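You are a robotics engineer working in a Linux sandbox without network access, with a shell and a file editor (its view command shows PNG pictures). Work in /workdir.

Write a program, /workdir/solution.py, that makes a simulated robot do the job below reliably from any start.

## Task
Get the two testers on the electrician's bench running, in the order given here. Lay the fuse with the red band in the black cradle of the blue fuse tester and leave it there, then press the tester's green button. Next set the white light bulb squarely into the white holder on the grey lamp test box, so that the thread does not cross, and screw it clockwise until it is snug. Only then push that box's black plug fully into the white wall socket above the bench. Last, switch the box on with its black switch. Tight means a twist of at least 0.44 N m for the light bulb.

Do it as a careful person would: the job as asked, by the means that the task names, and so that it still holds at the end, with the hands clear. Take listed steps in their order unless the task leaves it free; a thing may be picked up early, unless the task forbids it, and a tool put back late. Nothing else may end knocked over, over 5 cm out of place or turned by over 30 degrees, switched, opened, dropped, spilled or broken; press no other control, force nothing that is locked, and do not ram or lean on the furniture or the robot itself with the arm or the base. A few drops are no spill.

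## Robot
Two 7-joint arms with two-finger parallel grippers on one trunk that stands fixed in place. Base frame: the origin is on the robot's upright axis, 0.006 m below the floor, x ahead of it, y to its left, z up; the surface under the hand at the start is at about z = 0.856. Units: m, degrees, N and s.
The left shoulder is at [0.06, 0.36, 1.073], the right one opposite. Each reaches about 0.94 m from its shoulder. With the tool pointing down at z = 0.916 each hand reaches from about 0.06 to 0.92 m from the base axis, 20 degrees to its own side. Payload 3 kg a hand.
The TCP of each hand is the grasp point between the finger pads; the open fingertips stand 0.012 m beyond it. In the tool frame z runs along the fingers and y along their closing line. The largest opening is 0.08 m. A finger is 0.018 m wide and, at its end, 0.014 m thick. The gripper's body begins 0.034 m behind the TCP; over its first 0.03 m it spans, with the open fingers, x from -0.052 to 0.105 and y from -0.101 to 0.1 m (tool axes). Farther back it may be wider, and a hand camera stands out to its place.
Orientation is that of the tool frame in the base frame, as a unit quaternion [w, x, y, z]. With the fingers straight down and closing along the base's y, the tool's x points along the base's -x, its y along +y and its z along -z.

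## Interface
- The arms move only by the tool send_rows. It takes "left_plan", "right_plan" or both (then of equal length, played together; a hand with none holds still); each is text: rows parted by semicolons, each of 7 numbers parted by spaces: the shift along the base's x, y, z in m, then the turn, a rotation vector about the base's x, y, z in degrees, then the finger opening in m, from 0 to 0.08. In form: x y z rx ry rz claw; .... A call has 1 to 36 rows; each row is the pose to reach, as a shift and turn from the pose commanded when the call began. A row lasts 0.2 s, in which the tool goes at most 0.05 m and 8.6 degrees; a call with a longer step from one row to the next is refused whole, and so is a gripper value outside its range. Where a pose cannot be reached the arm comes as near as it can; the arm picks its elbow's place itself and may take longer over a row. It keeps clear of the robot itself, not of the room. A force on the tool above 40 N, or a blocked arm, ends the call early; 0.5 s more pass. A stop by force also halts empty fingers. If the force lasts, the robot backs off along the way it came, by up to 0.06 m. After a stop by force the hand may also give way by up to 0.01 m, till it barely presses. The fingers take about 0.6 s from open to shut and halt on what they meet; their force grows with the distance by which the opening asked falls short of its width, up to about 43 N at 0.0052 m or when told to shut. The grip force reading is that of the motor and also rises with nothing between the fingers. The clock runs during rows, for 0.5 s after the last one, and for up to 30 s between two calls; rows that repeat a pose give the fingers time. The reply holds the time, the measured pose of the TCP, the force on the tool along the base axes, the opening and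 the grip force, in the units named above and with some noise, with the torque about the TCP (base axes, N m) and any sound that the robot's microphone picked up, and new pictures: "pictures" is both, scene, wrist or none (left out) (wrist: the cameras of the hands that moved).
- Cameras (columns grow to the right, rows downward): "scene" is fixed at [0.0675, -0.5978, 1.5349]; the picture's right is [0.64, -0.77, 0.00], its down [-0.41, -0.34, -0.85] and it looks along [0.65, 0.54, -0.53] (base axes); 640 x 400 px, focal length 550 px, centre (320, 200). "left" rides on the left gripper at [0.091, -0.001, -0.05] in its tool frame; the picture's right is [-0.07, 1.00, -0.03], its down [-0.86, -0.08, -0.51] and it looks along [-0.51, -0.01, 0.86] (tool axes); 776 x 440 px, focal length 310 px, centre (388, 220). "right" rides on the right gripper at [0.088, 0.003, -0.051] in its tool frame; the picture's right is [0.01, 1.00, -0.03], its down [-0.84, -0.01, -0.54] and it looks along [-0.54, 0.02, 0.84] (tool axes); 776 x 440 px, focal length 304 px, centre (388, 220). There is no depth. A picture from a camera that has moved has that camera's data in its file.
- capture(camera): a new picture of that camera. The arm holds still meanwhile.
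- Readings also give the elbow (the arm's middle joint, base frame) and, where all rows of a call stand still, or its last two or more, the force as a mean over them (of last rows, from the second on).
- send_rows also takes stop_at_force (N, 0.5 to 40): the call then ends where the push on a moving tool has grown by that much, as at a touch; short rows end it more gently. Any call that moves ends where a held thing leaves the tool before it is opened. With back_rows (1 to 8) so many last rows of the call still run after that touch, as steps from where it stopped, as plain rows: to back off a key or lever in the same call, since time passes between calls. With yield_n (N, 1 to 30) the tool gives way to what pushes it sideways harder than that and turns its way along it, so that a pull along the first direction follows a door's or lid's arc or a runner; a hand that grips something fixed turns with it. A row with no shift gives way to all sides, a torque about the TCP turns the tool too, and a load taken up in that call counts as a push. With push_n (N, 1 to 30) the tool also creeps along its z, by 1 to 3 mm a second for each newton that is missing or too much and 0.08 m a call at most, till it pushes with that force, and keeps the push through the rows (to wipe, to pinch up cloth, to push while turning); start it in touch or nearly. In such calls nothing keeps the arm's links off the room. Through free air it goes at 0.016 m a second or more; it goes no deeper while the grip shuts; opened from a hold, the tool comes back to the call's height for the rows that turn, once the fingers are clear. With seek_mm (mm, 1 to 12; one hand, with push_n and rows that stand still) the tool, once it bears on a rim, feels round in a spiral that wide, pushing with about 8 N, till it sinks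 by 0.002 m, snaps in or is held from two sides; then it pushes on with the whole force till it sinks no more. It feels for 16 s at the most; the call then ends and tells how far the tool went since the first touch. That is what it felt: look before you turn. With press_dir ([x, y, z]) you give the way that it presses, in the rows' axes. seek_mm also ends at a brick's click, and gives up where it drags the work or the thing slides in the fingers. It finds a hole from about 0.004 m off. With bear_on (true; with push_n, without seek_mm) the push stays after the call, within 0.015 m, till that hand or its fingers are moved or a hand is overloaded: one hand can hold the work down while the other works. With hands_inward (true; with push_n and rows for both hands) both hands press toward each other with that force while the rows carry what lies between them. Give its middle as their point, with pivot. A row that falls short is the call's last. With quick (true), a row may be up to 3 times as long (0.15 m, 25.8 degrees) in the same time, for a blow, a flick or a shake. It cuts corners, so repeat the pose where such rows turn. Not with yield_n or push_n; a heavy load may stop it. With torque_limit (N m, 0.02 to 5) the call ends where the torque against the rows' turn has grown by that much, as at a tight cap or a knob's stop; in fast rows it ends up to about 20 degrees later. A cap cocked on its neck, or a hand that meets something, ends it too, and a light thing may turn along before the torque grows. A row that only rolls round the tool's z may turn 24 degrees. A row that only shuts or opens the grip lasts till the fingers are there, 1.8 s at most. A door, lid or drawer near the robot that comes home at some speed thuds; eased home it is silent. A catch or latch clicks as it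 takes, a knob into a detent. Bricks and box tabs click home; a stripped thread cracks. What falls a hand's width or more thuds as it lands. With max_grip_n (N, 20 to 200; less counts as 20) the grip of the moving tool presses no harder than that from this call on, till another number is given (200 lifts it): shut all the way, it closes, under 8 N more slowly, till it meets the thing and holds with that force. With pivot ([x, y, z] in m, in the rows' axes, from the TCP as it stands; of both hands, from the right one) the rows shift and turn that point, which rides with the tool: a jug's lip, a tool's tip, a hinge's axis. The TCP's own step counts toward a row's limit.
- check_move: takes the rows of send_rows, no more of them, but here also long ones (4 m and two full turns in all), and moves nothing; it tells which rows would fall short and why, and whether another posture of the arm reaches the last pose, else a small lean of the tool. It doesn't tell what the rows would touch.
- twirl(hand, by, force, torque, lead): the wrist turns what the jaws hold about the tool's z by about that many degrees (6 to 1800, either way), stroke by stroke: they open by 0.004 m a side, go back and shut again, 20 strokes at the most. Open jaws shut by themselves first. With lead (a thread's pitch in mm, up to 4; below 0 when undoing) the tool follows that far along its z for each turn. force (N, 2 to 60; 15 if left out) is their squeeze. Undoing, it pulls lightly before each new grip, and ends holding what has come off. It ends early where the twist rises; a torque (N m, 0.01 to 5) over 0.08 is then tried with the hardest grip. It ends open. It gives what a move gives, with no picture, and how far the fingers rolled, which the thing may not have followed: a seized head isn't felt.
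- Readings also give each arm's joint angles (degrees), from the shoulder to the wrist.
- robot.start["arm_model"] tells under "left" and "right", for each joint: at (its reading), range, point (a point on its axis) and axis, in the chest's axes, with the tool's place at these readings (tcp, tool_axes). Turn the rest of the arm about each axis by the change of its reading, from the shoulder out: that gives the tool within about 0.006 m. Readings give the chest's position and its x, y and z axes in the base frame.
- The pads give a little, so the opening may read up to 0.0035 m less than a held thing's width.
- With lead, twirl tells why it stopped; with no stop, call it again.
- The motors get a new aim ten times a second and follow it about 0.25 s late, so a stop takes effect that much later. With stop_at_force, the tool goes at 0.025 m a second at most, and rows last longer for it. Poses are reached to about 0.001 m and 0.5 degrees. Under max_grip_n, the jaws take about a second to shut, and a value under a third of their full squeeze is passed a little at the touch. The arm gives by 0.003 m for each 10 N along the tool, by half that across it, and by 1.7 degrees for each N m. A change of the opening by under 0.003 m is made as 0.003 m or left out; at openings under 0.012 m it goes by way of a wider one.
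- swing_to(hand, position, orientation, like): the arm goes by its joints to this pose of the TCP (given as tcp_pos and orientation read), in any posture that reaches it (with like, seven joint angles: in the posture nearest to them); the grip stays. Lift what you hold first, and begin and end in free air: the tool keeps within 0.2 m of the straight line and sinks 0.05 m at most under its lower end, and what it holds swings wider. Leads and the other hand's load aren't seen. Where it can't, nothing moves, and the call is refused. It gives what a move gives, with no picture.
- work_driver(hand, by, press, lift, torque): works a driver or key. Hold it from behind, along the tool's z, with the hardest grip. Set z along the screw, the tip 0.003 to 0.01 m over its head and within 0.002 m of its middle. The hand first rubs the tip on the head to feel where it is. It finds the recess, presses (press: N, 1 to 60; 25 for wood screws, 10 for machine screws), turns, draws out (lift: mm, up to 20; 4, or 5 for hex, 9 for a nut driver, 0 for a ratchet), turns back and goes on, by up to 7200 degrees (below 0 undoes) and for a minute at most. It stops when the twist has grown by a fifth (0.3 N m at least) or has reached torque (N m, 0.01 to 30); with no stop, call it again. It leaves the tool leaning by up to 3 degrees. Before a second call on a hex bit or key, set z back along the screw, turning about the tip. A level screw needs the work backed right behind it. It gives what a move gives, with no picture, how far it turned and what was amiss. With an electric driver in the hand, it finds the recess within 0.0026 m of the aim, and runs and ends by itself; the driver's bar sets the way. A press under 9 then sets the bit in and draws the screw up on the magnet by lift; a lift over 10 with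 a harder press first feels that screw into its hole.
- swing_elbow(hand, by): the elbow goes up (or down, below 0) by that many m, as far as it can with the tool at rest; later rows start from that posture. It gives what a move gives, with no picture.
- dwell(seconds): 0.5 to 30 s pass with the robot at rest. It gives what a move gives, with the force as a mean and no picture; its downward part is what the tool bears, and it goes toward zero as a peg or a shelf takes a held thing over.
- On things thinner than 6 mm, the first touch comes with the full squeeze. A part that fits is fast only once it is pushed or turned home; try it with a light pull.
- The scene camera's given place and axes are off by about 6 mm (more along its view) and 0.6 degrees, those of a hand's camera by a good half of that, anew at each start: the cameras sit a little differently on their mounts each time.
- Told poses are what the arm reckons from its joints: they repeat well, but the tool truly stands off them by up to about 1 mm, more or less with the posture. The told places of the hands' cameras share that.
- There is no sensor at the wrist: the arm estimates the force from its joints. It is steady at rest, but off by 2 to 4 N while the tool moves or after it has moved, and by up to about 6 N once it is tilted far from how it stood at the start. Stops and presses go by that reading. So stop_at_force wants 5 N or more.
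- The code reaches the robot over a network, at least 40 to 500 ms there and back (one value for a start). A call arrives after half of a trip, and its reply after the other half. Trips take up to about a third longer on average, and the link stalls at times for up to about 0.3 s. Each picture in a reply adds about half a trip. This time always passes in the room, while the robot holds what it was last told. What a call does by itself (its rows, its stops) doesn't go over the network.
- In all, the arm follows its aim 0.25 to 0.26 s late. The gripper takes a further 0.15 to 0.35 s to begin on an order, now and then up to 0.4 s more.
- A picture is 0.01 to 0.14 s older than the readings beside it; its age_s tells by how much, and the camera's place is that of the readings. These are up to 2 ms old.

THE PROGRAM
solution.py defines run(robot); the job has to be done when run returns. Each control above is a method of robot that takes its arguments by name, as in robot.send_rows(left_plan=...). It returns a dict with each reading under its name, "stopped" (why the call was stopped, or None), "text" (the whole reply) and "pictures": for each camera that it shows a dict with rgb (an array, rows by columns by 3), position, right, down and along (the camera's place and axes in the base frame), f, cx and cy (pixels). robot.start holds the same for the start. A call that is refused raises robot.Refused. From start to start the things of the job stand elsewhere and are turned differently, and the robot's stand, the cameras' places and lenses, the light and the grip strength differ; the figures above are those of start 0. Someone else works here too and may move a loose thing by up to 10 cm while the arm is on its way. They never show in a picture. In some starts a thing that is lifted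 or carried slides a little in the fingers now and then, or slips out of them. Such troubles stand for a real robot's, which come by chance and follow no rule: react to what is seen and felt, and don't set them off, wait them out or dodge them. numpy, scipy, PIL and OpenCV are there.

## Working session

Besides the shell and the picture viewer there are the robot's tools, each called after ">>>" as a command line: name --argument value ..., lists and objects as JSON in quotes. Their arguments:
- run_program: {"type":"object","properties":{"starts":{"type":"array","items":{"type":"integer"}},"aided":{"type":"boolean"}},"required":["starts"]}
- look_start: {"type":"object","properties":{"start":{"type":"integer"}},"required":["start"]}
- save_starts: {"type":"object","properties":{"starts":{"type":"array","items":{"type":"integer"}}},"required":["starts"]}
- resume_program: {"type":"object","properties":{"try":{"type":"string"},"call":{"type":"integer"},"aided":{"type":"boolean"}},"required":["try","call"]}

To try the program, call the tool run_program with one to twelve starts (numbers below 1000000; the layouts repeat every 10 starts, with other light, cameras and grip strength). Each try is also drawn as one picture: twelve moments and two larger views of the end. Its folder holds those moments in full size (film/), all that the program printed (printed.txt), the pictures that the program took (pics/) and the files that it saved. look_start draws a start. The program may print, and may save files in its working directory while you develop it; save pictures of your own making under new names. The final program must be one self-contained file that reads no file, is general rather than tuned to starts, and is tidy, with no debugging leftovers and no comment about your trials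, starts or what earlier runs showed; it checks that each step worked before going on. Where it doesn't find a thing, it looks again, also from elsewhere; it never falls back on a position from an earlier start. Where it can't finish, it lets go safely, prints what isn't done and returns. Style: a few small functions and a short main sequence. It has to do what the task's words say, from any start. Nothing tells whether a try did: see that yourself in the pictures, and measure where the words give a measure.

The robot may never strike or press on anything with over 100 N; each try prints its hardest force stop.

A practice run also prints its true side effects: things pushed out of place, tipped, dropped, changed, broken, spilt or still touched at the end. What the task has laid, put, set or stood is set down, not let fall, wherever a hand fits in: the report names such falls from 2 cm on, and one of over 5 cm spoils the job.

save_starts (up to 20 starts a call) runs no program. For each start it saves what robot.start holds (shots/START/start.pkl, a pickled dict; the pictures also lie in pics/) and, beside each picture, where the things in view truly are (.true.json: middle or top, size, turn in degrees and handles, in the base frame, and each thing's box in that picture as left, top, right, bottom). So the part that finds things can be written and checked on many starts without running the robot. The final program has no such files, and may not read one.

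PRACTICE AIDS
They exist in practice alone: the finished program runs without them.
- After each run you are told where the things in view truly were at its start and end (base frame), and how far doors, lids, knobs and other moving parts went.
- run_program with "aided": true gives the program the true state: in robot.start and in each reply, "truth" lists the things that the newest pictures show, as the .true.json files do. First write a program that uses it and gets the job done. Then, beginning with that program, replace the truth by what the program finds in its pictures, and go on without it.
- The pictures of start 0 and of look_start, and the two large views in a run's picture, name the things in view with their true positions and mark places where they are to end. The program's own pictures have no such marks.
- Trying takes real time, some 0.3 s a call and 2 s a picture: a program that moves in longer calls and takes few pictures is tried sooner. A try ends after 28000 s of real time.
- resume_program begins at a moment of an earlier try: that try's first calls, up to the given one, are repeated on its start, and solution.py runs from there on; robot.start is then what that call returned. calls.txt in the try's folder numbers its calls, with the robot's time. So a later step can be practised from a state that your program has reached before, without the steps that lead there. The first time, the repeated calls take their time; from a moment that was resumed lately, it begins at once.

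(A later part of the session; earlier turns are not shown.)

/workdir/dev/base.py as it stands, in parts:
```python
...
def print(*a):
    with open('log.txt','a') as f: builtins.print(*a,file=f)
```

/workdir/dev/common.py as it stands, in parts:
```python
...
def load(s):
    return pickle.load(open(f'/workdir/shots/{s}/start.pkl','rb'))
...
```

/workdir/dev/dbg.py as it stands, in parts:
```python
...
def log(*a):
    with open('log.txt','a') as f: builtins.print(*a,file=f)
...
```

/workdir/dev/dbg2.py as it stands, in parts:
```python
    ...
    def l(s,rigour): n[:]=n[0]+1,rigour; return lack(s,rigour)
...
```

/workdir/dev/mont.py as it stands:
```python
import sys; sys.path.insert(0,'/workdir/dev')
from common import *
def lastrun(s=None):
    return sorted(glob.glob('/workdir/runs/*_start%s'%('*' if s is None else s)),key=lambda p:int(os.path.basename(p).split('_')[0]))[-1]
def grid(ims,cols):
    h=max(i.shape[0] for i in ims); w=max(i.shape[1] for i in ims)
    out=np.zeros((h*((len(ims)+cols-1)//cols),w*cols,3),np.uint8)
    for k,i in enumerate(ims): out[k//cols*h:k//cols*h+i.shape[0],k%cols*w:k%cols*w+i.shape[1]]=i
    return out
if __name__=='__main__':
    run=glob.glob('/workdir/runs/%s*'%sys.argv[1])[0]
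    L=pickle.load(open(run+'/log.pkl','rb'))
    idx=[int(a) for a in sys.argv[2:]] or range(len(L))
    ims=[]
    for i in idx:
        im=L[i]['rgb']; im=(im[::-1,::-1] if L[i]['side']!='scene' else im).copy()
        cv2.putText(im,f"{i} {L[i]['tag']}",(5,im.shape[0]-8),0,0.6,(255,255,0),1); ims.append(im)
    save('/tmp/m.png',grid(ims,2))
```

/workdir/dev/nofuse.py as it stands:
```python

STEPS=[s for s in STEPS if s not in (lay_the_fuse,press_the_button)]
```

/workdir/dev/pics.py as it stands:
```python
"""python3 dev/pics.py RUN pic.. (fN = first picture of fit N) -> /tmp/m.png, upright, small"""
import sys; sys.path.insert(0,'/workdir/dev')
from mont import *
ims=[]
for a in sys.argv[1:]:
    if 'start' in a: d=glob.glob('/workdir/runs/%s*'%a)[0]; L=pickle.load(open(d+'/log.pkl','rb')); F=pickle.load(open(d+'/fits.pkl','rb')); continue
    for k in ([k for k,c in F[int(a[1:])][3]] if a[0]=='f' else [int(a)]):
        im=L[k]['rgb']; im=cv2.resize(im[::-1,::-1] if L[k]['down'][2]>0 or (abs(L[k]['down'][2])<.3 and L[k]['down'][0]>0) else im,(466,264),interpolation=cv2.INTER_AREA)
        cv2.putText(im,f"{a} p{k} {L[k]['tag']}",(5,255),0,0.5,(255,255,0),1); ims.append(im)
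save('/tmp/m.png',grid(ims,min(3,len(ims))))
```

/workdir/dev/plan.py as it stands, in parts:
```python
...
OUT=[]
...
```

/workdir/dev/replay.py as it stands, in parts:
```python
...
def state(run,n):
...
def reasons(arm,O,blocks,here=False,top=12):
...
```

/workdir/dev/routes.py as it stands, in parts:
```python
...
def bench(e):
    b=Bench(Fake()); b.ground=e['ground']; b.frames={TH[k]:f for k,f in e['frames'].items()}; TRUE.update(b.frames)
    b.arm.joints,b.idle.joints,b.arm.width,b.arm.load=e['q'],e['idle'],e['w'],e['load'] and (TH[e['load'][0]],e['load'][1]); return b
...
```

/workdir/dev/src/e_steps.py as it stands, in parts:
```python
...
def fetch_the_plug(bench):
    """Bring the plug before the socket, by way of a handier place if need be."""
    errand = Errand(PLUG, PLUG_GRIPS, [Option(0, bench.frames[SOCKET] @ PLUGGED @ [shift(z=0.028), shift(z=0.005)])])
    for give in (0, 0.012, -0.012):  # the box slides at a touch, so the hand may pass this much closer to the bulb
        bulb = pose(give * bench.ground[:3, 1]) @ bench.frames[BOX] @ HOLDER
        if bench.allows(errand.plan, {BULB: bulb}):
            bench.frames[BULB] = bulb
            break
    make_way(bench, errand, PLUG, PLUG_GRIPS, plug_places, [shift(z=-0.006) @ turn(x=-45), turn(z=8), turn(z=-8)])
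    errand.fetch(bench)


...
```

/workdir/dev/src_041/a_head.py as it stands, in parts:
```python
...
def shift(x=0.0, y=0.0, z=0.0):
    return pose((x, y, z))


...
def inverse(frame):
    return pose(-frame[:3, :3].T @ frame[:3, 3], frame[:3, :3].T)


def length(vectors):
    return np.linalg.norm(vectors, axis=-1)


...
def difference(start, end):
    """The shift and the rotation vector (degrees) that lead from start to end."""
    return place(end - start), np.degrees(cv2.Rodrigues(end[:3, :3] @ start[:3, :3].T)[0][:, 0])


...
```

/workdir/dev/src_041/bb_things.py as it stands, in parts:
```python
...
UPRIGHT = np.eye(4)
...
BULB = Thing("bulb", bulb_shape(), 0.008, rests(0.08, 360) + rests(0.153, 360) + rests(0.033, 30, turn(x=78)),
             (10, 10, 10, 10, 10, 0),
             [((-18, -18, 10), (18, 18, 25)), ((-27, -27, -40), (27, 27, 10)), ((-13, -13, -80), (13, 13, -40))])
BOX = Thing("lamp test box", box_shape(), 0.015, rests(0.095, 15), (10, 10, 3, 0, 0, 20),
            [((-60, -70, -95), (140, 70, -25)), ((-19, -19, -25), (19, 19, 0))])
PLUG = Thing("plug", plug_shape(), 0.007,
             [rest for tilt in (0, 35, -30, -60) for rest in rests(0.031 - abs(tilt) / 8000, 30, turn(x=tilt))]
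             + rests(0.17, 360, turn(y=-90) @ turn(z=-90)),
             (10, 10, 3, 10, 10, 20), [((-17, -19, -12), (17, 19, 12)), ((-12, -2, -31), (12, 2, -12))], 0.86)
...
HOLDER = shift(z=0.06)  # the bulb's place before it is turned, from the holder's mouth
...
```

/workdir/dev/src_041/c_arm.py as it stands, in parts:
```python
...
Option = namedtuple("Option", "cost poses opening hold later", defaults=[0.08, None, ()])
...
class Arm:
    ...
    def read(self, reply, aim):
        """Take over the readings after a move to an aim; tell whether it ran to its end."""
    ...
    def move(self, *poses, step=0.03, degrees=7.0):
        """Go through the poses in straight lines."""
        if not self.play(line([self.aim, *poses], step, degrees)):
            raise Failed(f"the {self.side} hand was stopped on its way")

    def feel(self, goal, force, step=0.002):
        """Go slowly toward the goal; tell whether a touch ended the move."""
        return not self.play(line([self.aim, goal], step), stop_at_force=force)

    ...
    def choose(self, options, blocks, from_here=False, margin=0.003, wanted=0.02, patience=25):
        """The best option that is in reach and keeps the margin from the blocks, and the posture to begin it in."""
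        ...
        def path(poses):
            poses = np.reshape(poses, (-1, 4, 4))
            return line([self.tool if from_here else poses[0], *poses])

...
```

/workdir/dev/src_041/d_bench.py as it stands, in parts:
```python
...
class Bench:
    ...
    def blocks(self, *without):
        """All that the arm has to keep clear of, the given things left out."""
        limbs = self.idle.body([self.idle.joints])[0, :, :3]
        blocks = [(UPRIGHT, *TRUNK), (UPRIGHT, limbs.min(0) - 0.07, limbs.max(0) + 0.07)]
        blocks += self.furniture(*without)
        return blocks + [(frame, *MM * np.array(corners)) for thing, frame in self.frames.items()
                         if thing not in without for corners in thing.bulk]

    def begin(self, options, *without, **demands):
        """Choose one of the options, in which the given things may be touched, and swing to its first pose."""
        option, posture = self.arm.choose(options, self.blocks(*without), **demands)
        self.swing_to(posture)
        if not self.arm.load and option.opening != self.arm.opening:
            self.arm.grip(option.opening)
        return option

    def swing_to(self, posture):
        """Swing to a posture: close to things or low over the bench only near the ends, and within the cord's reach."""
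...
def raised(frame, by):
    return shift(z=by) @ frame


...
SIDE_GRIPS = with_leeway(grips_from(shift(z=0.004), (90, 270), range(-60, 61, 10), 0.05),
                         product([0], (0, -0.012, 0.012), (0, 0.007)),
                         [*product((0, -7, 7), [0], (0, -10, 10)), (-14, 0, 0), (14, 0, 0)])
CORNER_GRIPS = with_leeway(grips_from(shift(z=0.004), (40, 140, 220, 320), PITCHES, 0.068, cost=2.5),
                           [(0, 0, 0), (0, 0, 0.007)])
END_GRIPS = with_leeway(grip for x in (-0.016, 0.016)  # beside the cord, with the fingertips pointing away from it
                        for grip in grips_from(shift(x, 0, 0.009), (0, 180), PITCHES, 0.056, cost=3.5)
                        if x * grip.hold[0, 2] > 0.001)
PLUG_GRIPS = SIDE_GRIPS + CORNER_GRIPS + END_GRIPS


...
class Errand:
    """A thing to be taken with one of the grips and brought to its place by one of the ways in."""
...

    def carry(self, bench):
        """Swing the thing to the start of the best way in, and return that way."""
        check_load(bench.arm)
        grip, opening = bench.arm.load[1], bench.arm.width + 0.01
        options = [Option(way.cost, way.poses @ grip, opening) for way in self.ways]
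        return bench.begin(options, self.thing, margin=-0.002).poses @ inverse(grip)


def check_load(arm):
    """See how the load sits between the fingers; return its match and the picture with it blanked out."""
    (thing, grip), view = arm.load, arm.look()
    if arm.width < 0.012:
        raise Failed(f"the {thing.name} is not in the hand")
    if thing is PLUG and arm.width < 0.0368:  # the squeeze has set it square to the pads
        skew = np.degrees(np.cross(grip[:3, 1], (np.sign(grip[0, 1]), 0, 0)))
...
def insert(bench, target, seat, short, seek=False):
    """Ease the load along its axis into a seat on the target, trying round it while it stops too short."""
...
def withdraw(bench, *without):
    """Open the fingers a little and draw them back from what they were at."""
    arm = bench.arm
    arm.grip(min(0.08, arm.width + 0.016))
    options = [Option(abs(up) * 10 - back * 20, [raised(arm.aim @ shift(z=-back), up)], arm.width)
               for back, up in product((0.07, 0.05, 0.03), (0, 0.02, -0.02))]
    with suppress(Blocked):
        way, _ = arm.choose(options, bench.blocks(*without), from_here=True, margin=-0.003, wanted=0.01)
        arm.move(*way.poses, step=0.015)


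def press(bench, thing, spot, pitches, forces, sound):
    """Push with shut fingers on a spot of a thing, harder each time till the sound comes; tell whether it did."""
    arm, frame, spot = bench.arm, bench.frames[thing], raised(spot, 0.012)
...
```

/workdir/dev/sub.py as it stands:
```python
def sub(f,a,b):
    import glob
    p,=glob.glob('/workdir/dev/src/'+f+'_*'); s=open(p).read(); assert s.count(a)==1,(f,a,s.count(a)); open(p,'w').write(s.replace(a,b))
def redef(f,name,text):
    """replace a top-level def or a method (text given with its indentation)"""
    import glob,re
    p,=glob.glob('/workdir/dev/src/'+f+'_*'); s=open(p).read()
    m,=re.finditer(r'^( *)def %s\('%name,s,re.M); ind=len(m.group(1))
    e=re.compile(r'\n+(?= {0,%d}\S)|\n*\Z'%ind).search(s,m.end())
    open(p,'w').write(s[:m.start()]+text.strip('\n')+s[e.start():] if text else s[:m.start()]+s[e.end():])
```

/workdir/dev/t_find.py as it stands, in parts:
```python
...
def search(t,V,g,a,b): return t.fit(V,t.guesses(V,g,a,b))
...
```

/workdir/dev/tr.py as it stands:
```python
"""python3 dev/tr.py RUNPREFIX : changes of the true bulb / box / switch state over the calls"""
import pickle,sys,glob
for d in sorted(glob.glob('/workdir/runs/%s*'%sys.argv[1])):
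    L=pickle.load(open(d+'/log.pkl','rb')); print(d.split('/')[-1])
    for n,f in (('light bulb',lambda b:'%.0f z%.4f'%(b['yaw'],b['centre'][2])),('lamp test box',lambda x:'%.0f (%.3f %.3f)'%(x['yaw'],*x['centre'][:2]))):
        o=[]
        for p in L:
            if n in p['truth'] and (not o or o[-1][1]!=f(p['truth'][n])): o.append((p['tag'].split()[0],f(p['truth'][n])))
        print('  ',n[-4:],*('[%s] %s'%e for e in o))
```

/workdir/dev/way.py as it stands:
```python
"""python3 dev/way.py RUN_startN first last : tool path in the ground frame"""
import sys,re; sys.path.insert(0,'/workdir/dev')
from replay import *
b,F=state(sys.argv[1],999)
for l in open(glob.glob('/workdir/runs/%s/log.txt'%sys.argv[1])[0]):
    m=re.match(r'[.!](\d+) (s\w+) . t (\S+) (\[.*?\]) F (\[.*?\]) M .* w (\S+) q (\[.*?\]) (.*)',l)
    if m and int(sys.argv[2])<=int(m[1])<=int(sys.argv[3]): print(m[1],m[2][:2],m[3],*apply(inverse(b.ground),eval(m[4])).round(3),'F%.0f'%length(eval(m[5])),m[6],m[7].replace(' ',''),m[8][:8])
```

```bash
cd /workdir && python3 - <<'E'
import sys; sys.path.insert(0,'dev')
from sub import *
sub('d','''PLUG_GRIPS = SIDE_GRIPS + CORNER_GRIPS + END_GRIPS
''','''PLUG_GRIPS = [[grip._replace(cost=grip.cost + 200 * max(0, -0.02 - grip.poses[0][1, 3])) for grip in variants]
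              for variants in SIDE_GRIPS + CORNER_GRIPS + END_GRIPS]  # rather not along the cord
''')
sub('e','''    errand = Errand(PLUG, PLUG_GRIPS, [''','''    errand = Errand(PLUG, SIDE_GRIPS, [''')
sub('d','''    with suppress(Blocked):
        way, _ = arm.choose(options, bench.blocks(*without), from_here=True, margin=-0.003, wanted=0.01)
        arm.move(*way.poses, step=0.015)
''','''    try:
        way, _ = arm.choose(options, bench.blocks(*without), from_here=True, margin=-0.003, wanted=0.01)
        arm.move(*way.poses, step=0.015)
    except Blocked:
        arm.feel(arm.aim @ shift(z=-0.04), 10)
''')
redef('d','carry','''
    def carry(self, bench):
        """Swing the thing to the start of the best way in, anew if it turns in the fingers, and return that way."""
        arm = bench.arm
        check_load(arm)
        for _ in range(3):
            grip = arm.load[1]
            options = [Option(way.cost, way.poses @ grip, arm.width + 0.01) for way in self.ways]
            way = bench.begin(options, self.thing, margin=-0.002)
            check_load(arm)
            if length(difference(grip, arm.load[1])[1]) < 8:
                break
        return way.poses @ inverse(grip)
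''')
E
dev/mk dev/nofuse.py; dev/pp plug 7 17 27 37 4 14 24 34 1 11 8 18 3 6| tail -20;  python3 - <<'E'
import sys; sys.path.insert(0,'/workdir/dev')
from replay import *
for run in ('042_start7','041_start7','040_start7'):
    b,F=state(run,11); b.frames[BULB]=b.frames[BOX]@HOLDER; b.arm.robot.w=.04; b.arm.robot.swing_to('right',0,0,np.degrees(b.arm.joints)); OUT.clear()
    try: fetch_the_plug(b)
    except Failed as e: print(e)
    print(*OUT)
E
```

```text
ok  17 plug [c5.0 -13/40/-0.6>-103/30/-0.5 gap12/11 o56 0s] <L724 r0.88 s7 d4 2s> put plug [-0.14  0.01] -108 [c0.5 -13/20/+0.3>5/110/+0.9 gap32/21 o50 0s] <L220 r1.00 s6 d9 1s> calls 52 7s
ok  7 plug [c5.0 -13/40/-0.6>-103/30/-0.5 gap12/11 o56 0s] <L715 r0.88 s6 d4 2s> put plug [-0.14  0.01] -108 [c0.5 -13/20/+0.3>5/110/+0.9 gap32/21 o50 0s] <L213 r1.00 s6 d9 1s> calls 52 8s
ok  37 plug [c5.0 -13/40/-0.6>-103/30/-0.5 gap12/11 o56 0s] <L421 r1.00 s5 d4 1s> put plug [-0.14  0.01] -108 [c0.5 -13/20/+0.3>5/110/+0.9 gap32/21 o50 0s] <L213 r1.00 s6 d9 1s> calls 51 7s
ok  27 plug [c5.0 -13/40/-0.6>-103/30/-0.5 gap12/11 o56 0s] <L695 r0.88 s6 d4 2s> put plug [-0.14  0.01] -108 [c0.5 -13/20/+0.3>5/110/+0.9 gap32/21 o50 0s] <L214 r1.00 s6 d9 1s> calls 54 8s
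ok  4 plug [c5.5 6/30/-0.4>-84/30/-0.4 gap17/19 o68 0s] <L2171 r0.54 s6 d5 10s> put plug [-0.11  0.06] -76 <2710 r0.48 s7 d7 8s> [c0.5 19/1/-0.0>5/70/-0.9 gap21/36 o50 0s] <L63 r1.00 s4 d4 0s> calls 49 22s
ok  14 plug [c5.5 6/30/-0.4>-84/30/-0.4 gap17/19 o68 0s] <L2813 r0.42 s4 d6 15s> put plug [-0.11  0.06] -76 <5375 r0.20 s5 d7 13s> [c0.5 19/1/-0.0>5/70/-0.9 gap21/36 o50 0s] <L37 r1.00 s3 d5 0s> calls 49 32s
ok  24 plug [c5.5 6/30/-0.4>-84/30/-0.4 gap17/19 o68 0s] <L2170 r0.54 s6 d5 9s> put plug [-0.11  0.06] -76 <1517 r0.69 s5 d7 4s> [c0.5 19/1/-0.0>5/70/-0.9 gap21/36 o50 0s] <L64 r1.00 s4 d4 0s> calls 48 17s
ok  1 plug [c4.5 -7/24/+0.3>-17/109/+0.9 gap8/7 o50 0s] <L198 r1.00 s6 d9 1s> calls 31 2s
ok  11 plug [c4.5 -7/24/+0.3>-17/109/+0.9 gap8/7 o50 0s] <L198 r1.00 s6 d9 1s> calls 32 2s
ok  34 plug [c5.5 6/30/-0.4>-84/30/-0.4 gap17/19 o68 0s] <L2176 r0.54 s6 d5 8s> put plug [-0.11  0.06] -76 <2752 r0.48 s7 d7 7s> [c0.5 19/1/-0.0>5/70/-0.9 gap21/36 o50 0s] <L69 r1.00 s4 d4 0s> calls 49 19s
ok  8 plug [c5.5 12/41/+0.6>7/50/-0.8 gap7/17 o50 0s] <L3470 r0.42 s10 d8 21s> calls 32 22s
ok  3 plug [c3.0 40/44/-0.6>-11/60/+0.9 gap8/32 o50 0s] <L108 r1.00 s5 d5 0s> calls 24 2s
ok  6 plug [c2.0 55/17/-0.2>12/100/-1.0 gap14/10 o50 0s] <L61 r1.00 s4 d6 0s> calls 26 2s
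ok  18 plug [c5.5 12/41/+0.6>7/50/-0.8 gap7/17 o50 0s] <L3455 r0.38 s9 d6 20s> calls 29 22s
[c4.2 -16/43/-0.7>-80/30/-0.5 gap10/13 o56 0s] <L53 r1.00 s5 d2 0s> put plug [-0.11  0.01] -84 [c0.5 10/20/-0.3>5/110/-0.9 gap34/21 o50 0s] <L124 r1.00 s5 d8 0s>
[c4.0 -13/36/-0.6>-79/20/-0.3 gap10/12 o56 0s] <L78 r1.00 s5 d2 0s> put plug [-0.11  0.01] -84 [c0.5 11/20/-0.3>5/110/-0.9 gap36/21 o50 0s] <L113 r1.00 s4 d8 0s>
[c4.0 -12/35/-0.6>-79/20/-0.3 gap7/12 o56 0s] <L78 r1.00 s5 d2 0s> put plug [-0.11  0.01] -83 [c0.5 11/20/-0.3>5/110/-0.9 gap35/21 o50 0s] <L124 r1.00 s5 d8 0s>
```

```bash
cd /workdir && A='## plug_in' W=150 dev/lg 041_start[148] '^[!]|FAILED|chose|slide|route|fit plug' | head -60
```

```text
=== 041_start1
#11 [112] fit plug sup 0.75 ev 150 err [0.5 0.3 -1.] yaw -61 tilt 2.2 (true -61 1)
# chose cost 4.5 -10/23/0.3 -> -17/109/0.9 gap 5 7 open 0.050
# slide [1.3 0.8 -0.7] [-6.7 2.2 1.3] w 0.037
# chose cost 0.0 -10/108/1.0 -> -10/108/1.0 gap 17 open 0.047
# slide [-0.1 0.6 -0.2] [0. 0. -0.1] w 0.037
!136 r t 247.4 [0.8186, -0.4062, 1.0093] F [2.2, 2.1, -4.9] M [0.14, 0.42, 0.07] w 0.0367 {'force': 6} 
!137 r t 253.5 [0.8227, -0.4065, 1.0089] F [-0.7, 2.1, -3.2] M [0.2, 0.1, -0.04] w 0.0367 {'push_n': 12, 'seek_mm': 6} 
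# slide [0.1 -0.3 0.3] [-3.8 0.3 -0.9] w 0.0367
!140 r t 262.2 [0.8289, -0.4074, 1.009] F [-3.8, 0.6, 1.8] M [0.15, -0.06, 0.38] w 0.0365 {'push_n': 30} snap 
#17 [154] fit plug sup 0.70 ev 156 err [-0.5 -0.4 -1.4] yaw -95 tilt 90.0 (true -93 90)
#18 [163] fit plug sup 0.70 ev 156 err [-0.4 -0. -1.3] yaw -95 tilt 89.8 (true -93 90)
# chose cost 0.5 13/80/-0.5 -> 13/80/-0.5 gap 54 open 0.000
!169 r t 307.3 [0.8074, -0.4057, 1.0238] F [-2.8, 3.0, 2.1] M [0.11, 0.54, -0.31] w 0.0 {'force': 38} 
#20 [182] fit plug sup 0.71 ev 162 err [0.8 0.1 -1.7] yaw -94 tilt 90.1 (true -92 90)
# chose cost 0.0 -16/40/0.6 -> -16/4/0.1 gap 14 open 0.030
!205 r t 365.1 [0.6452, -0.1319, 0.8911] F [-1.0, 0.8, -0.2] M [-0.02, -0.06, -0.05] w 0.0298 click 
=== 041_start4
#11 [110] fit plug sup 0.80 ev 200 err [0.4 1.2 0.4] yaw 19 tilt 22.4 (true 19 22)
# chose cost 3.2 24/23/-0.3 -> -17/71/0.6 gap 6 33 open 0.068
# slide [0. 0.3 -0.2] [0. 0.1 -0.] w 0.0539
# chose cost 0.0 -17/71/0.6 -> -17/71/0.6 gap 33 open 0.064
# slide [0. -0.1 0.1] [0.1 0.1 -0.] w 0.0539
!127 r t 283.0 [0.9188, -0.3349, 1.0077] F [-6.4, 0.3, 0.9] M [-0.08, 0.11, 0.35] w 0.0539 {'force': 6} 
!128 r t 289.1 [0.9323, -0.3299, 1.01] F [-6.9, 2.2, 1.8] M [-0.14, 0.06, 0.34] w 0.0539 {'push_n': 12, 'seek_mm': 6} 
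# slide [-0.7 -0.2 0.2] [0. 0. -0.] w 0.0539
#17 [148] fit plug sup 0.73 ev 178 err [0.4 1.3 -0.1] yaw -82 tilt 89.0 (true -84 90)
# chose cost 0.5 8/69/-0.9 -> 8/69/-0.9 gap 54 open 0.000
!153 r t 342.0 [0.9149, -0.3327, 1.0097] F [-10.1, -0.9, 4.8] M [0.03, 0.35, 0.5] w 0.0 {'force': 38} snap 
#19 [167] fit plug sup 0.72 ev 175 err [-0. 1. -0.] yaw -83 tilt 89.4 (true -85 90)
# chose cost 0.2 -46/50/0.8 -> -46/14/0.2 gap 13 open 0.030
!189 r t 411.6 [0.737, 0.0007, 0.8808] F [-0.1, 0.4, 1.0] M [0.05, 0.12, 0.07] w 0.0297 click 
=== 041_start8
# route 3116 rigour 0.42 6
#13 [95] fit plug sup 0.74 ev 158 err [0. 1. -0.4] yaw 113 tilt 1.1 (true 113 1)
# chose cost 5.5 13/42/0.6 -> 6/50/-0.8 gap 7 15 open 0.050
# slide [0.2 2.6 0.3] [1.4 3.2 -2.3] w 0.0378
# chose cost 0.0 8/53/-0.8 -> 8/53/-0.8 gap 17 open 0.048
# route 4602 rigour 0.26 8
# slide [0.2 -0.5 0.] [-0. -0. 0.] w 0.038
!116 r t 227.7 [0.8728, -0.4679, 1.0107] F [0.5, -2.0, -1.4] M [0.14, 0.33, -0.22] w 0.0367 {'force': 6} 
!117 r t 238.7 [0.8752, -0.4691, 1.0109] F [1.6, -0.9, -0.9] M [0.09, 0.38, -0.18] w 0.0365 {'push_n': 12, 'seek_mm': 6} 
# slide [0.1 1.4 -0.1] [-8.8 -0. -7.3] w 0.0365
# slide [-1.2 -0.5 0.8] [0.2 -0.5 1.8] w 0.0363
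!122 r t 244.1 [0.8696, -0.4665, 1.0122] F [0.5, 0.6, -1.2] M [0.12, 0.36, -0.13] w 0.0361 {'force': 6} 
!123 r t 248.8 [0.8758, -0.4647, 1.0108] F [-0.2, 1.6, -0.2] M [0.06, 0.48, -0.31] w 0.0359 {'push_n': 12, 'seek_mm': 6} 
# slide [0. 0.6 -0.1] [-0.3 -0. -1.7] w 0.0359
!125 r t 254.8 [0.8915, -0.466, 1.0135] F [-29.8, 3.1, 5.5] M [0.18, 0.53, -0.56] w 0.0361 {'push_n': 30} snap 
!130 swing_to r t 261.6 [0.8888, -0.475, 1.049] F [-2.2, 4.1, -1.0] M [0.3, 0.47, -0.19] w 0.0527 dq 8.0 stopped (right hand): the force on the tool p
#! FAILED the right arm was stopped on its way
#22 [140] fit plug sup 0.68 ev 147 err [-0.1 1.2 0.] yaw -89 tilt 90.0 (true -91 90)
# route 6207 rigour 0.16 10
#23 [155] fit plug sup 0.72 ev 172 err [-0.1 1.3 -0.1] yaw -89 tilt 89.6 (true -91 90)
# route 3121 rigour 0.48 6
# chose cost 2.5 -82/0/-0.0 -> -87/0/-0.0 gap 37 open 0.080
# chose cost 1.8 76/52/0.8 -> 50/20/0.2 gap 8 open 0.030
!196 r t 384.4 [0.8194, -0.5109, 0.8948] F [0.1, 2.2, 0.1] M [0.06, 0.07, -0.16] w 0.03 click 
```

>>> run_program --starts '[7,14]' --aided true

```text
start 7: the program ran to its end; ended at 371 s after 202 calls; force stops 0; side effects: none; picture: runs/043_start7/film.png
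truly, at the start (base frame, m): red fuse middle [0.395, 0.271, 0.851], turned 54.0 degrees; fuse cradle top [0.497, 0.288, 0.883], turned -86.0 degrees; fuse test button middle [0.585, 0.249, 0.887], slid to -0.0 (shut 0.0, open 0.004); lamp test box middle [0.842, -0.09, 0.889], turned -117.0 degrees; lamp test box plug middle [0.917, -0.258, 0.865], turned -13.0 degrees; lamp test box socket middle [0.963, -0.324, 1.012], turned -85.0 degrees; lamp test switch middle [0.746, -0.098, 0.871], turned to -0.0 degrees (shut 0.0, open 50.0); links packet middle [0.801, 0.366, 1.297], turned -89.0 degrees; lugs packet middle [0.801, 0.366, 1.362], turned -89.0 degrees; links drawer middle [0.818, 0.367, 1.299], slid to 0.0251 (shut 0.0, open 0.128); lugs drawer middle [0.818, 0.367, 1.364], slid to 0.0251 (shut 0.0, open 0.128); grommets packet middle [0.801, 0.366, 1.427], turned -89.0 degrees; tails drawer middle [0.851, 0.269, 1.299], slid to 0.0 (shut 0.0, open 0.128); chocs drawer middle [0.851, 0.269, 1.364], slid to 0.0 (shut 0.0, open 0.128); buttons drawer middle [0.851, 0.269, 1.234], slid to 0.0 (shut 0.0, open 0.128); grommets drawer middle [0.818, 0.367, 1.429], slid to 0.0252 (shut 0.0, open 0.128)
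truly, at the end (base frame, m): red fuse middle [0.395, 0.271, 0.851], turned 54.0 degrees; fuse cradle top [0.497, 0.288, 0.883], turned -86.0 degrees; fuse test button middle [0.585, 0.249, 0.887], slid to -0.0 (shut 0.0, open 0.004); lamp test box middle [0.857, -0.142, 0.889], turned -110.0 degrees; lamp test box plug middle [0.912, -0.353, 0.862], turned -94.0 degrees; lamp test box socket middle [0.963, -0.324, 1.012], turned -85.0 degrees; lamp test switch middle [0.763, -0.16, 0.871], turned to -0.0 degrees (shut 0.0, open 50.0); voltage pen middle [0.48, 0.509, 0.851], turned -75.0 degrees; cable connector middle [0.512, -0.494, 0.852], turned 5.0 degrees; double socket plate middle [0.461, -0.262, 0.855], turned -84.0 degrees; cable connector middle [0.492, -0.539, 0.852], turned 103.0 degrees
truly, parts that move: fuse test button slides from 0 (shut) to 4 (open) mm: -0 at the start, -0 to -0 on the way, -0 at the end; lamp test switch turns from 0 (shut) to 50 (open) degrees: -0 at the start, -0 to -0 on the way, -0 at the end; links drawer slides from 0 (shut) to 128 (open) mm: 25.1 at the start, 25.1 to 25.1 on the way, 25.1 at the end; lugs drawer slides from 0 (shut) to 128 (open) mm: 25.1 at the start, 25.1 to 25.1 on the way, 25.1 at the end; tails drawer slides from 0 (shut) to 128 (open) mm: 0 at the start, 0 to 0 on the way, 0 at the end; chocs drawer slides from 0 (shut) to 128 (open) mm: 0 at the start, 0 to 0 on the way, 0 at the end; buttons drawer slides from 0 (shut) to 128 (open) mm: 0 at the start, 0 to 0 on the way, 0 at the end; grommets drawer slides from 0 (shut) to 128 (open) mm: 25.2 at the start, 25.2 to 25.2 on the way, 25.2 at the end
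Not done, as the right hand finds no clear way: plug in, switch on

start 14: the program ran to its end; ended at 446 s after 222 calls; force stops 0; side effects: none; picture: runs/043_start14/film.png
truly, at the start (base frame, m): red fuse middle [0.36, 0.072, 0.866], turned -133.0 degrees; fuse cradle top [0.43, 0.266, 0.898], turned -85.0 degrees; fuse test button middle [0.518, 0.228, 0.902], slid to -0.0 (shut 0.0, open 0.004); lamp test box middle [0.789, -0.036, 0.904], turned -136.0 degrees; lamp test box plug middle [0.873, -0.272, 0.877], turned 19.0 degrees; lamp test box socket middle [0.914, -0.331, 1.027], turned -85.0 degrees; lamp test switch middle [0.696, -0.011, 0.886], turned to -0.0 degrees (shut 0.0, open 50.0); buttons drawer middle [0.772, 0.259, 1.249], slid to 0.0254 (shut 0.0, open 0.128); sleeving drawer middle [0.772, 0.259, 1.444], slid to 0.0254 (shut 0.0, open 0.128); sleeving packet middle [0.775, 0.259, 1.442], turned -85.0 degrees; buttons packet middle [0.775, 0.259, 1.247], turned -85.0 degrees; pins packet middle [0.772, 0.058, 1.377], turned -89.0 degrees; tails drawer middle [0.797, 0.261, 1.314], slid to 0.0 (shut 0.0, open 0.128); chocs drawer middle [0.797, 0.261, 1.379], slid to 0.0 (shut 0.0, open 0.128); saddles drawer middle [0.807, -0.139, 1.314], slid to 0.0253 (shut 0.0, open 0.128); caps drawer middle [0.806, 0.162, 1.314], slid to -0.0 (shut 0.0, open 0.128)
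truly, at the end (base frame, m): fuse cradle top [0.43, 0.266, 0.898], turned -85.0 degrees; fuse test button middle [0.518, 0.228, 0.902], slid to -0.0 (shut 0.0, open 0.004); lamp test box middle [0.787, -0.035, 0.904], turned -139.0 degrees; lamp test box plug middle [0.9, -0.332, 1.027], turned -85.0 degrees; lamp test box socket middle [0.914, -0.331, 1.027], turned -85.0 degrees; lamp test switch middle [0.695, -0.007, 0.898], turned to 50.0 degrees (shut 0.0, open 50.0); voltage pen middle [0.424, 0.497, 0.866], turned -75.0 degrees; cable connector middle [0.465, -0.504, 0.867], turned 5.0 degrees; double socket plate middle [0.405, -0.272, 0.87], turned -80.0 degrees; cable connector middle [0.446, -0.55, 0.867], turned 104.0 degrees; double socket plate middle [0.406, -0.27, 0.861], turned -83.0 degrees; fuse tester middle [0.47, 0.27, 0.883], turned -85.0 degrees; cable connector middle [0.505, -0.503, 0.867], turned -54.0 degrees; connectors bin middle [0.509, -0.547, 0.892], turned -85.0 degrees; cable connector middle [0.492, -0.541, 0.867], turned 72.0 degrees; labels packet middle [0.771, 0.36, 1.247], turned -89.0 degrees
truly, parts that move: fuse test button slides from 0 (shut) to 4 (open) mm: -0 at the start, -0 to -0 on the way, -0 at the end; lamp test switch turns from 0 (shut) to 50 (open) degrees: -0 at the start, -0 to 50 on the way, 50 at the end; buttons drawer slides from 0 (shut) to 128 (open) mm: 25.4 at the start, 25.4 to 25.4 on the way, 25.4 at the end; sleeving drawer slides from 0 (shut) to 128 (open) mm: 25.4 at the start, 25.4 to 25.4 on the way, 25.4 at the end; tails drawer slides from 0 (shut) to 128 (open) mm: 0 at the start, 0 to 0 on the way, 0 at the end; chocs drawer slides from 0 (shut) to 128 (open) mm: 0 at the start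, 0 to 0 on the way, 0 at the end; saddles drawer slides from 0 (shut) to 128 (open) mm: 25.3 at the start, 25.3 to 25.3 on the way, 25.3 at the end; caps drawer slides from 0 (shut) to 128 (open) mm: -0 at the start, -0 to -0 on the way, -0 at the end
```

```bash
cd /workdir && A='## plug_in' W=150 dev/lg 043 '^[!]|FAILED|chose|slide|route|fit plug' | head -60; python3 dev/tr.py 043_start7; python3 - <<'E'
import pickle
L=pickle.load(open('runs/043_start7/log.pkl','rb'))
print([(k,l['tag'].split()[0]) for k,l in enumerate(L)][18:])
E
python3 dev/pics.py 043_start7 22 23 24 26 27 28 29 30 31 32 33 34
```

```text
=== 043_start14
#12 [104] fit plug sup 0.76 ev 188 err [0.9 0.4 -0.4] yaw 14 tilt 20.5 (true 14 21)
# chose cost 5.0 0/30/-0.4 -> -90/30/-0.4 gap 18 17 open 0.068
# slide [-0.4 0.6 -0.] [-0.1 -0.1 0.1] w 0.0538
# chose cost 1.5 -90/30/-0.4 -> -90/30/-0.4 gap 17 open 0.064
# slide [0.7 0. 0.3] [-0. -0.1 0.] w 0.0538
!120 r t 256.2 [0.7877, -0.3077, 0.8897] F [0.0, -0.6, -0.7] M [0.12, 0.08, 0.04] w 0.0538 {'force': 6} 
#16 [137] fit plug sup 0.72 ev 172 err [0.1 0.5 -1.3] yaw -32 tilt 15.0 (true -32 16)
# chose cost 0.5 58/35/0.6 -> 5/110/0.9 gap 39 21 open 0.050
# slide [0. 0.6 -0.5] [0. 0.1 -0.1] w 0.0359
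# chose cost 0.0 5/110/0.9 -> 5/110/0.9 gap 22 open 0.046
# slide [0.2 -0.4 -0.1] [-0.1 0.1 0.2] w 0.0359
# slide [0. -0.1 -0.2] [0. 0.1 -0.1] w 0.0359
!158 r t 321.4 [0.8774, -0.3344, 1.0269] F [2.1, -2.1, -0.8] M [-0.24, 0.25, 0.67] w 0.0359 {'force': 6} 
!159 r t 325.5 [0.884, -0.3337, 1.0273] F [0.6, -3.0, -0.1] M [-0.31, 0.35, 0.68] w 0.0359 {'push_n': 12, 'seek_mm': 6} 
# slide [-0. 0.2 -0.2] [0. 0.1 -0.1] w 0.0359
!161 r t 332.1 [0.8889, -0.333, 1.0274] F [-26.3, -5.8, 3.8] M [-0.28, 0.15, 0.29] w 0.0359 {'push_n': 30} snap 
#23 [176] fit plug sup 0.68 ev 149 err [0.7 0.5 -0.3] yaw -84 tilt 91.4 (true -85 90)
# chose cost 0.2 -49/50/0.8 -> -49/14/0.2 gap 13 open 0.030
!209 r t 423.4 [0.6868, 0.0031, 0.8967] F [0.3, -1.1, -1.1] M [0.14, 0.02, -0.06] w 0.0296 click 
=== 043_start7
#12 [95] fit plug sup 0.66 ev 128 err [-0.3 0.5 -1.2] yaw -18 tilt 16.7 (true -18 18)
# chose cost 4.2 -11/36/-0.6 -> -108/20/-0.3 gap 13 13 open 0.056
# slide [-3.7 3.6 4.1] [0.5 6.4 3.3] w 0.0446
# chose cost 0.2 -107/26/-0.4 -> -107/26/-0.4 gap 5 open 0.055
# slide [1. 0.3 0.] [-0.2 -0.1 0.2] w 0.0446
!112 r t 220.3 [0.809, -0.3383, 0.9059] F [-0.8, -0.6, -0.6] M [-0.14, -0.12, -0.01] w 0.0446 {'force': 6} 
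#16 [125] fit plug sup 0.70 ev 155 err [0.4 0. -2.1] yaw -81 tilt 1.4 (true -81 0)
#17 [134] fit plug sup 0.65 ev 134 err [0.1 0.4 -1.3] yaw -81 tilt 1.2 (true -81 0)
# chose cost 0.5 7/19/-0.3 -> 5/110/-0.9 gap 43 21 open 0.050
!138 r t 260.2 [0.8521, -0.3502, 0.8994] F [-0.4, 0.0, 2.2] M [-0.1, 0.17, -0.06] w 0.0496 {'force': 9} 
#! FAILED something is in the way of the plug
#19 [150] fit plug sup 0.70 ev 145 err [0.3 1. -1.3] yaw -79 tilt 3.4 (true -79 2)
# chose cost 0.5 8/17/-0.3 -> 5/110/-0.9 gap 42 21 open 0.050
!154 r t 285.6 [0.8581, -0.3509, 0.8994] F [-2.0, -1.0, 1.6] M [-0.19, 0.01, 0.0] w 0.0496 {'force': 9} 
#! FAILED something is in the way of the plug
#21 [166] fit plug sup 0.69 ev 145 err [-0.3 0.3 -1.8] yaw -79 tilt 3.3 (true -79 3)
# chose cost 0.5 2/20/-0.3 -> 5/110/-0.9 gap 40 21 open 0.050
!170 r t 311.4 [0.8645, -0.3509, 0.8927] F [-1.6, -1.1, 3.6] M [0.01, -0.04, 0.08] w 0.05 {'force': 9} 
#! FAILED something is in the way of the plug
#23 [182] fit plug sup 0.65 ev 131 err [-0.8 0.1 -1.] yaw -77 tilt 17.5 (true -77 17)
# chose cost 0.5 -19/30/-0.4 -> 5/110/-0.9 gap 34 21 open 0.050
#! FAILED the plug is not in the hand
#25 [200] fit plug sup 0.69 ev 145 err [-0.4 0.4 -0.9] yaw -94 tilt 58.0 (true -94 57)
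#! FAILED the right hand finds no clear way
043_start7
   bulb [18] 10 z0.8950 [44] 10 z0.9070 [50] -17 z0.9990 [84] 80 z0.9670 [111] 81 z0.9670 [189] 86 z0.9670
    box [0] -117 (0.842 -0.090) [84] -116 (0.842 -0.091) [111] -115 (0.848 -0.136) [118] -115 (0.848 -0.135) [189] -110 (0.857 -0.142)
[(18, '51'), (19, '84'), (20, '89'), (21, '95'), (22, '101'), (23, '105'), (24, '111'), (25, '118'), (26, '122'), (27, '125'), (28, '128'), (29, '131'), (30, '134'), (31, '137'), (32, '143'), (33, '147'), (34, '150'), (35, '153'), (36, '159'), (37, '163'), (38, '166'), (39, '169'), (40, '175'), (41, '179'), (42, '182'), (43, '185'), (44, '189'), (45, '194'), (46, '197'), (47, '200')]
```

View /tmp/m.png

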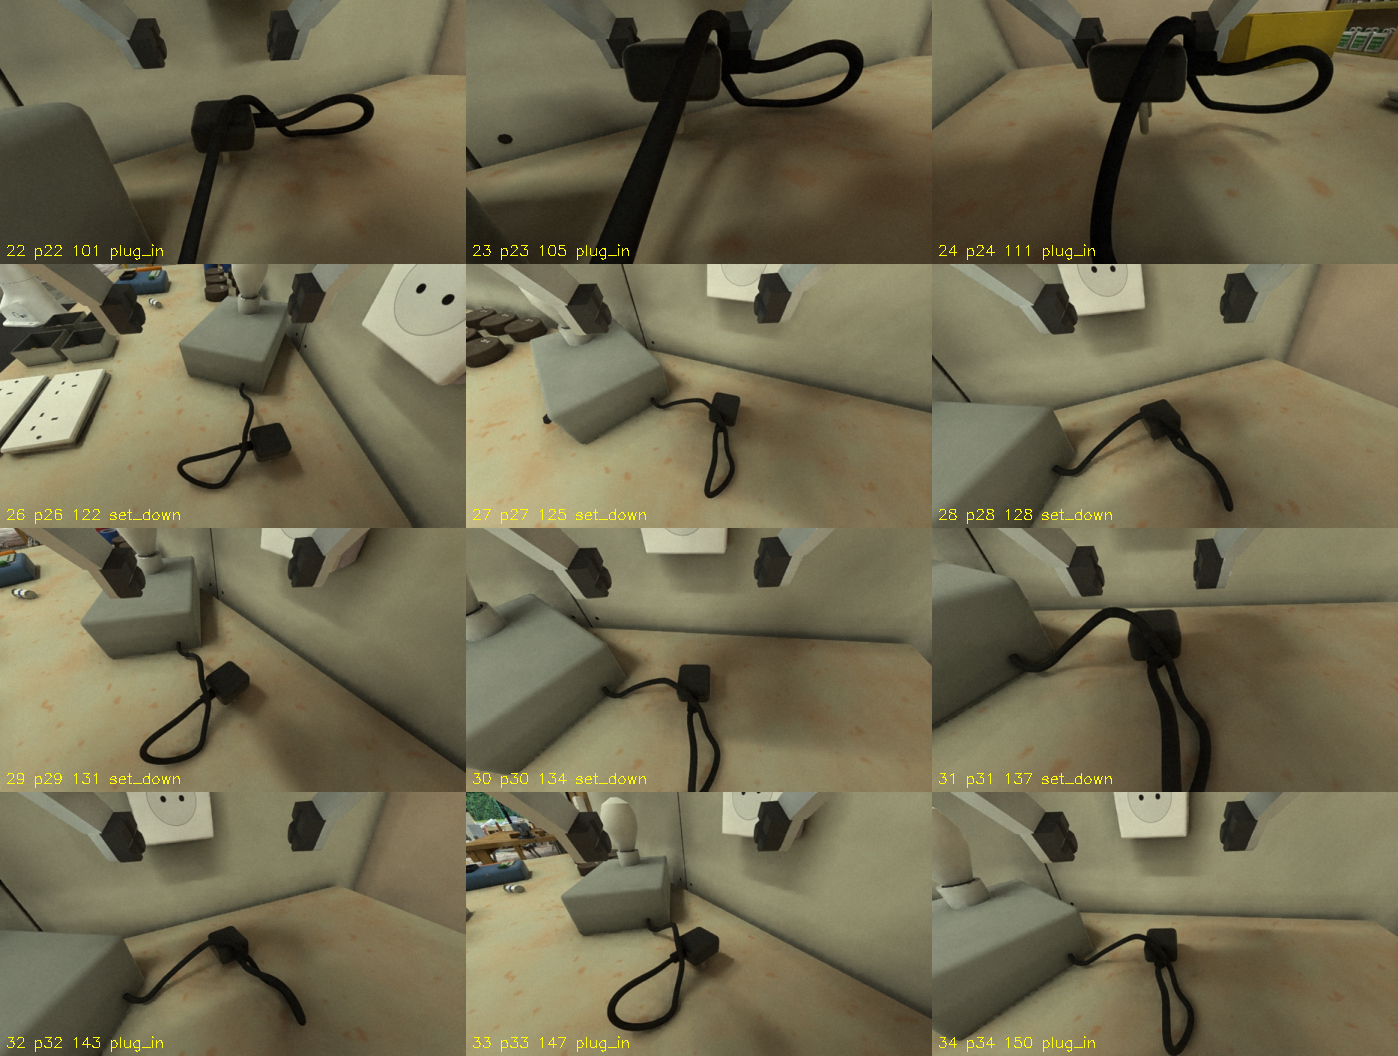

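```bash
cd /workdir && python3 dev/way.py 041_start8 123 132; python3 - <<'E'
import sys,re; sys.path.insert(0,'/workdir/dev')
from replay import *
for run,call,n in (('041_start8',126,22),('042_start14',131,17)):
    b,F=state(run,n); b.frames[BULB]=b.frames[BOX]@HOLDER
    l=[l for l in open('/workdir/runs/%s/log.txt'%run) if re.match(r'[.!]%d '%call,l)][0]; q=eval(re.search(r' q (\[.*?\])',l)[1]); print(q)
    arm=b.arm; arm.read(arm.robot.swing_to('right',0,0,q),UPRIGHT); arm.width=.052
    O=[Option(0,[arm.tool,raised(arm.aim @ shift(z=-back), up)], arm.width) for back, up in product((0.07, 0.05, 0.03), (0, 0.02, -0.02))]
    for o in O: reasons(arm,[o],b.blocks(PLUG),True)
E
```

```text
123 se 248.8 -0.035 -0.001 0.156 F2 0.0359 [20,45,-31,83,84,15,-68]  {'push_
125 se 254.8 -0.019 -0.001 0.158 F30 0.0361 [18,48,-31,79,80,14,-63]  {'push_
126 se 257.2 -0.019 -0.001 0.158 F1 0.0521 [18,48,-30,79,80,14,-64]    
127 se 258.4 -0.035 0.0 0.153 F2 0.0521 [19,45,-29,83,82,13,-68]    
128 sw 259.9 -0.022 -0.009 0.182 F3 0.0525 [13,43,-28,79,74,27,-66] dq 0.7  
129 sw 260.8 -0.021 -0.012 0.193 F38 0.0556 [13,43,-29,79,72,28,-65] dq 2.0  
130 sw 261.6 -0.022 -0.01 0.194 F5 0.0527 [12,42,-26,79,69,28,-63] dq 8.0  
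131 se 263.4 -0.021 -0.013 0.194 F1 0.0687 [12,42,-26,79,69,28,-63]    
132 se 265.2 -0.072 -0.024 0.24 F2 0.0687 [14,30,-28,92,66,27,-65]    
[18, 48, -30, 79, 80, 14, -64]
  -2/52/-0.8>-2/52/-0.8 {'hand bulb -4': 1}
  -2/52/-0.8>-2/52/-0.8 {'hand bulb -0': 1}
  -2/52/-0.8>-2/52/-0.8 {'hand bulb -4': 1}
  -2/52/-0.8>-2/52/-0.8 {'hand bulb -1': 1}
  -2/52/-0.8>-2/52/-0.8 {'hand bulb 0': 1}
  -2/52/-0.8>-2/52/-0.8 {'hand bulb -1': 1}
  -2/52/-0.8>-2/52/-0.8 {'hand bulb 2': 1}
  -2/52/-0.8>-2/52/-0.8 {'hand bulb 2': 1}
  -2/52/-0.8>-2/52/-0.8 {'hand bulb 2': 1}
[35, 46, -38, 81, 100, 11, 104]
  4/60/+0.9>4/60/+0.9 {'no 0/1 limb drawer cabinet -23 gap 29': 1}
  4/60/+0.9>4/60/+0.9 {'no 0/1 limb drawer cabinet -23 gap 29': 1}
  4/60/+0.9>4/60/+0.9 {'no 0/1 limb drawer cabinet -23 gap 29': 1}
  4/60/+0.9>4/60/+0.9 {'no 0/1 limb drawer cabinet -23 gap 29': 1}
  4/60/+0.9>4/60/+0.9 {'no 0/1 limb drawer cabinet -24 gap 29': 1}
  4/60/+0.9>4/60/+0.9 {'no 0/1 limb drawer cabinet -23 gap 29': 1}
  4/60/+0.9>4/60/+0.9 {'no 0/1 limb drawer cabinet -23 gap 29': 1}
  4/60/+0.9>4/60/+0.9 {'no 0/1 limb drawer cabinet -25 gap 29': 1}
  4/60/+0.9>4/60/+0.9 {'no 0/1 limb drawer cabinet -23 gap 29': 1}
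```

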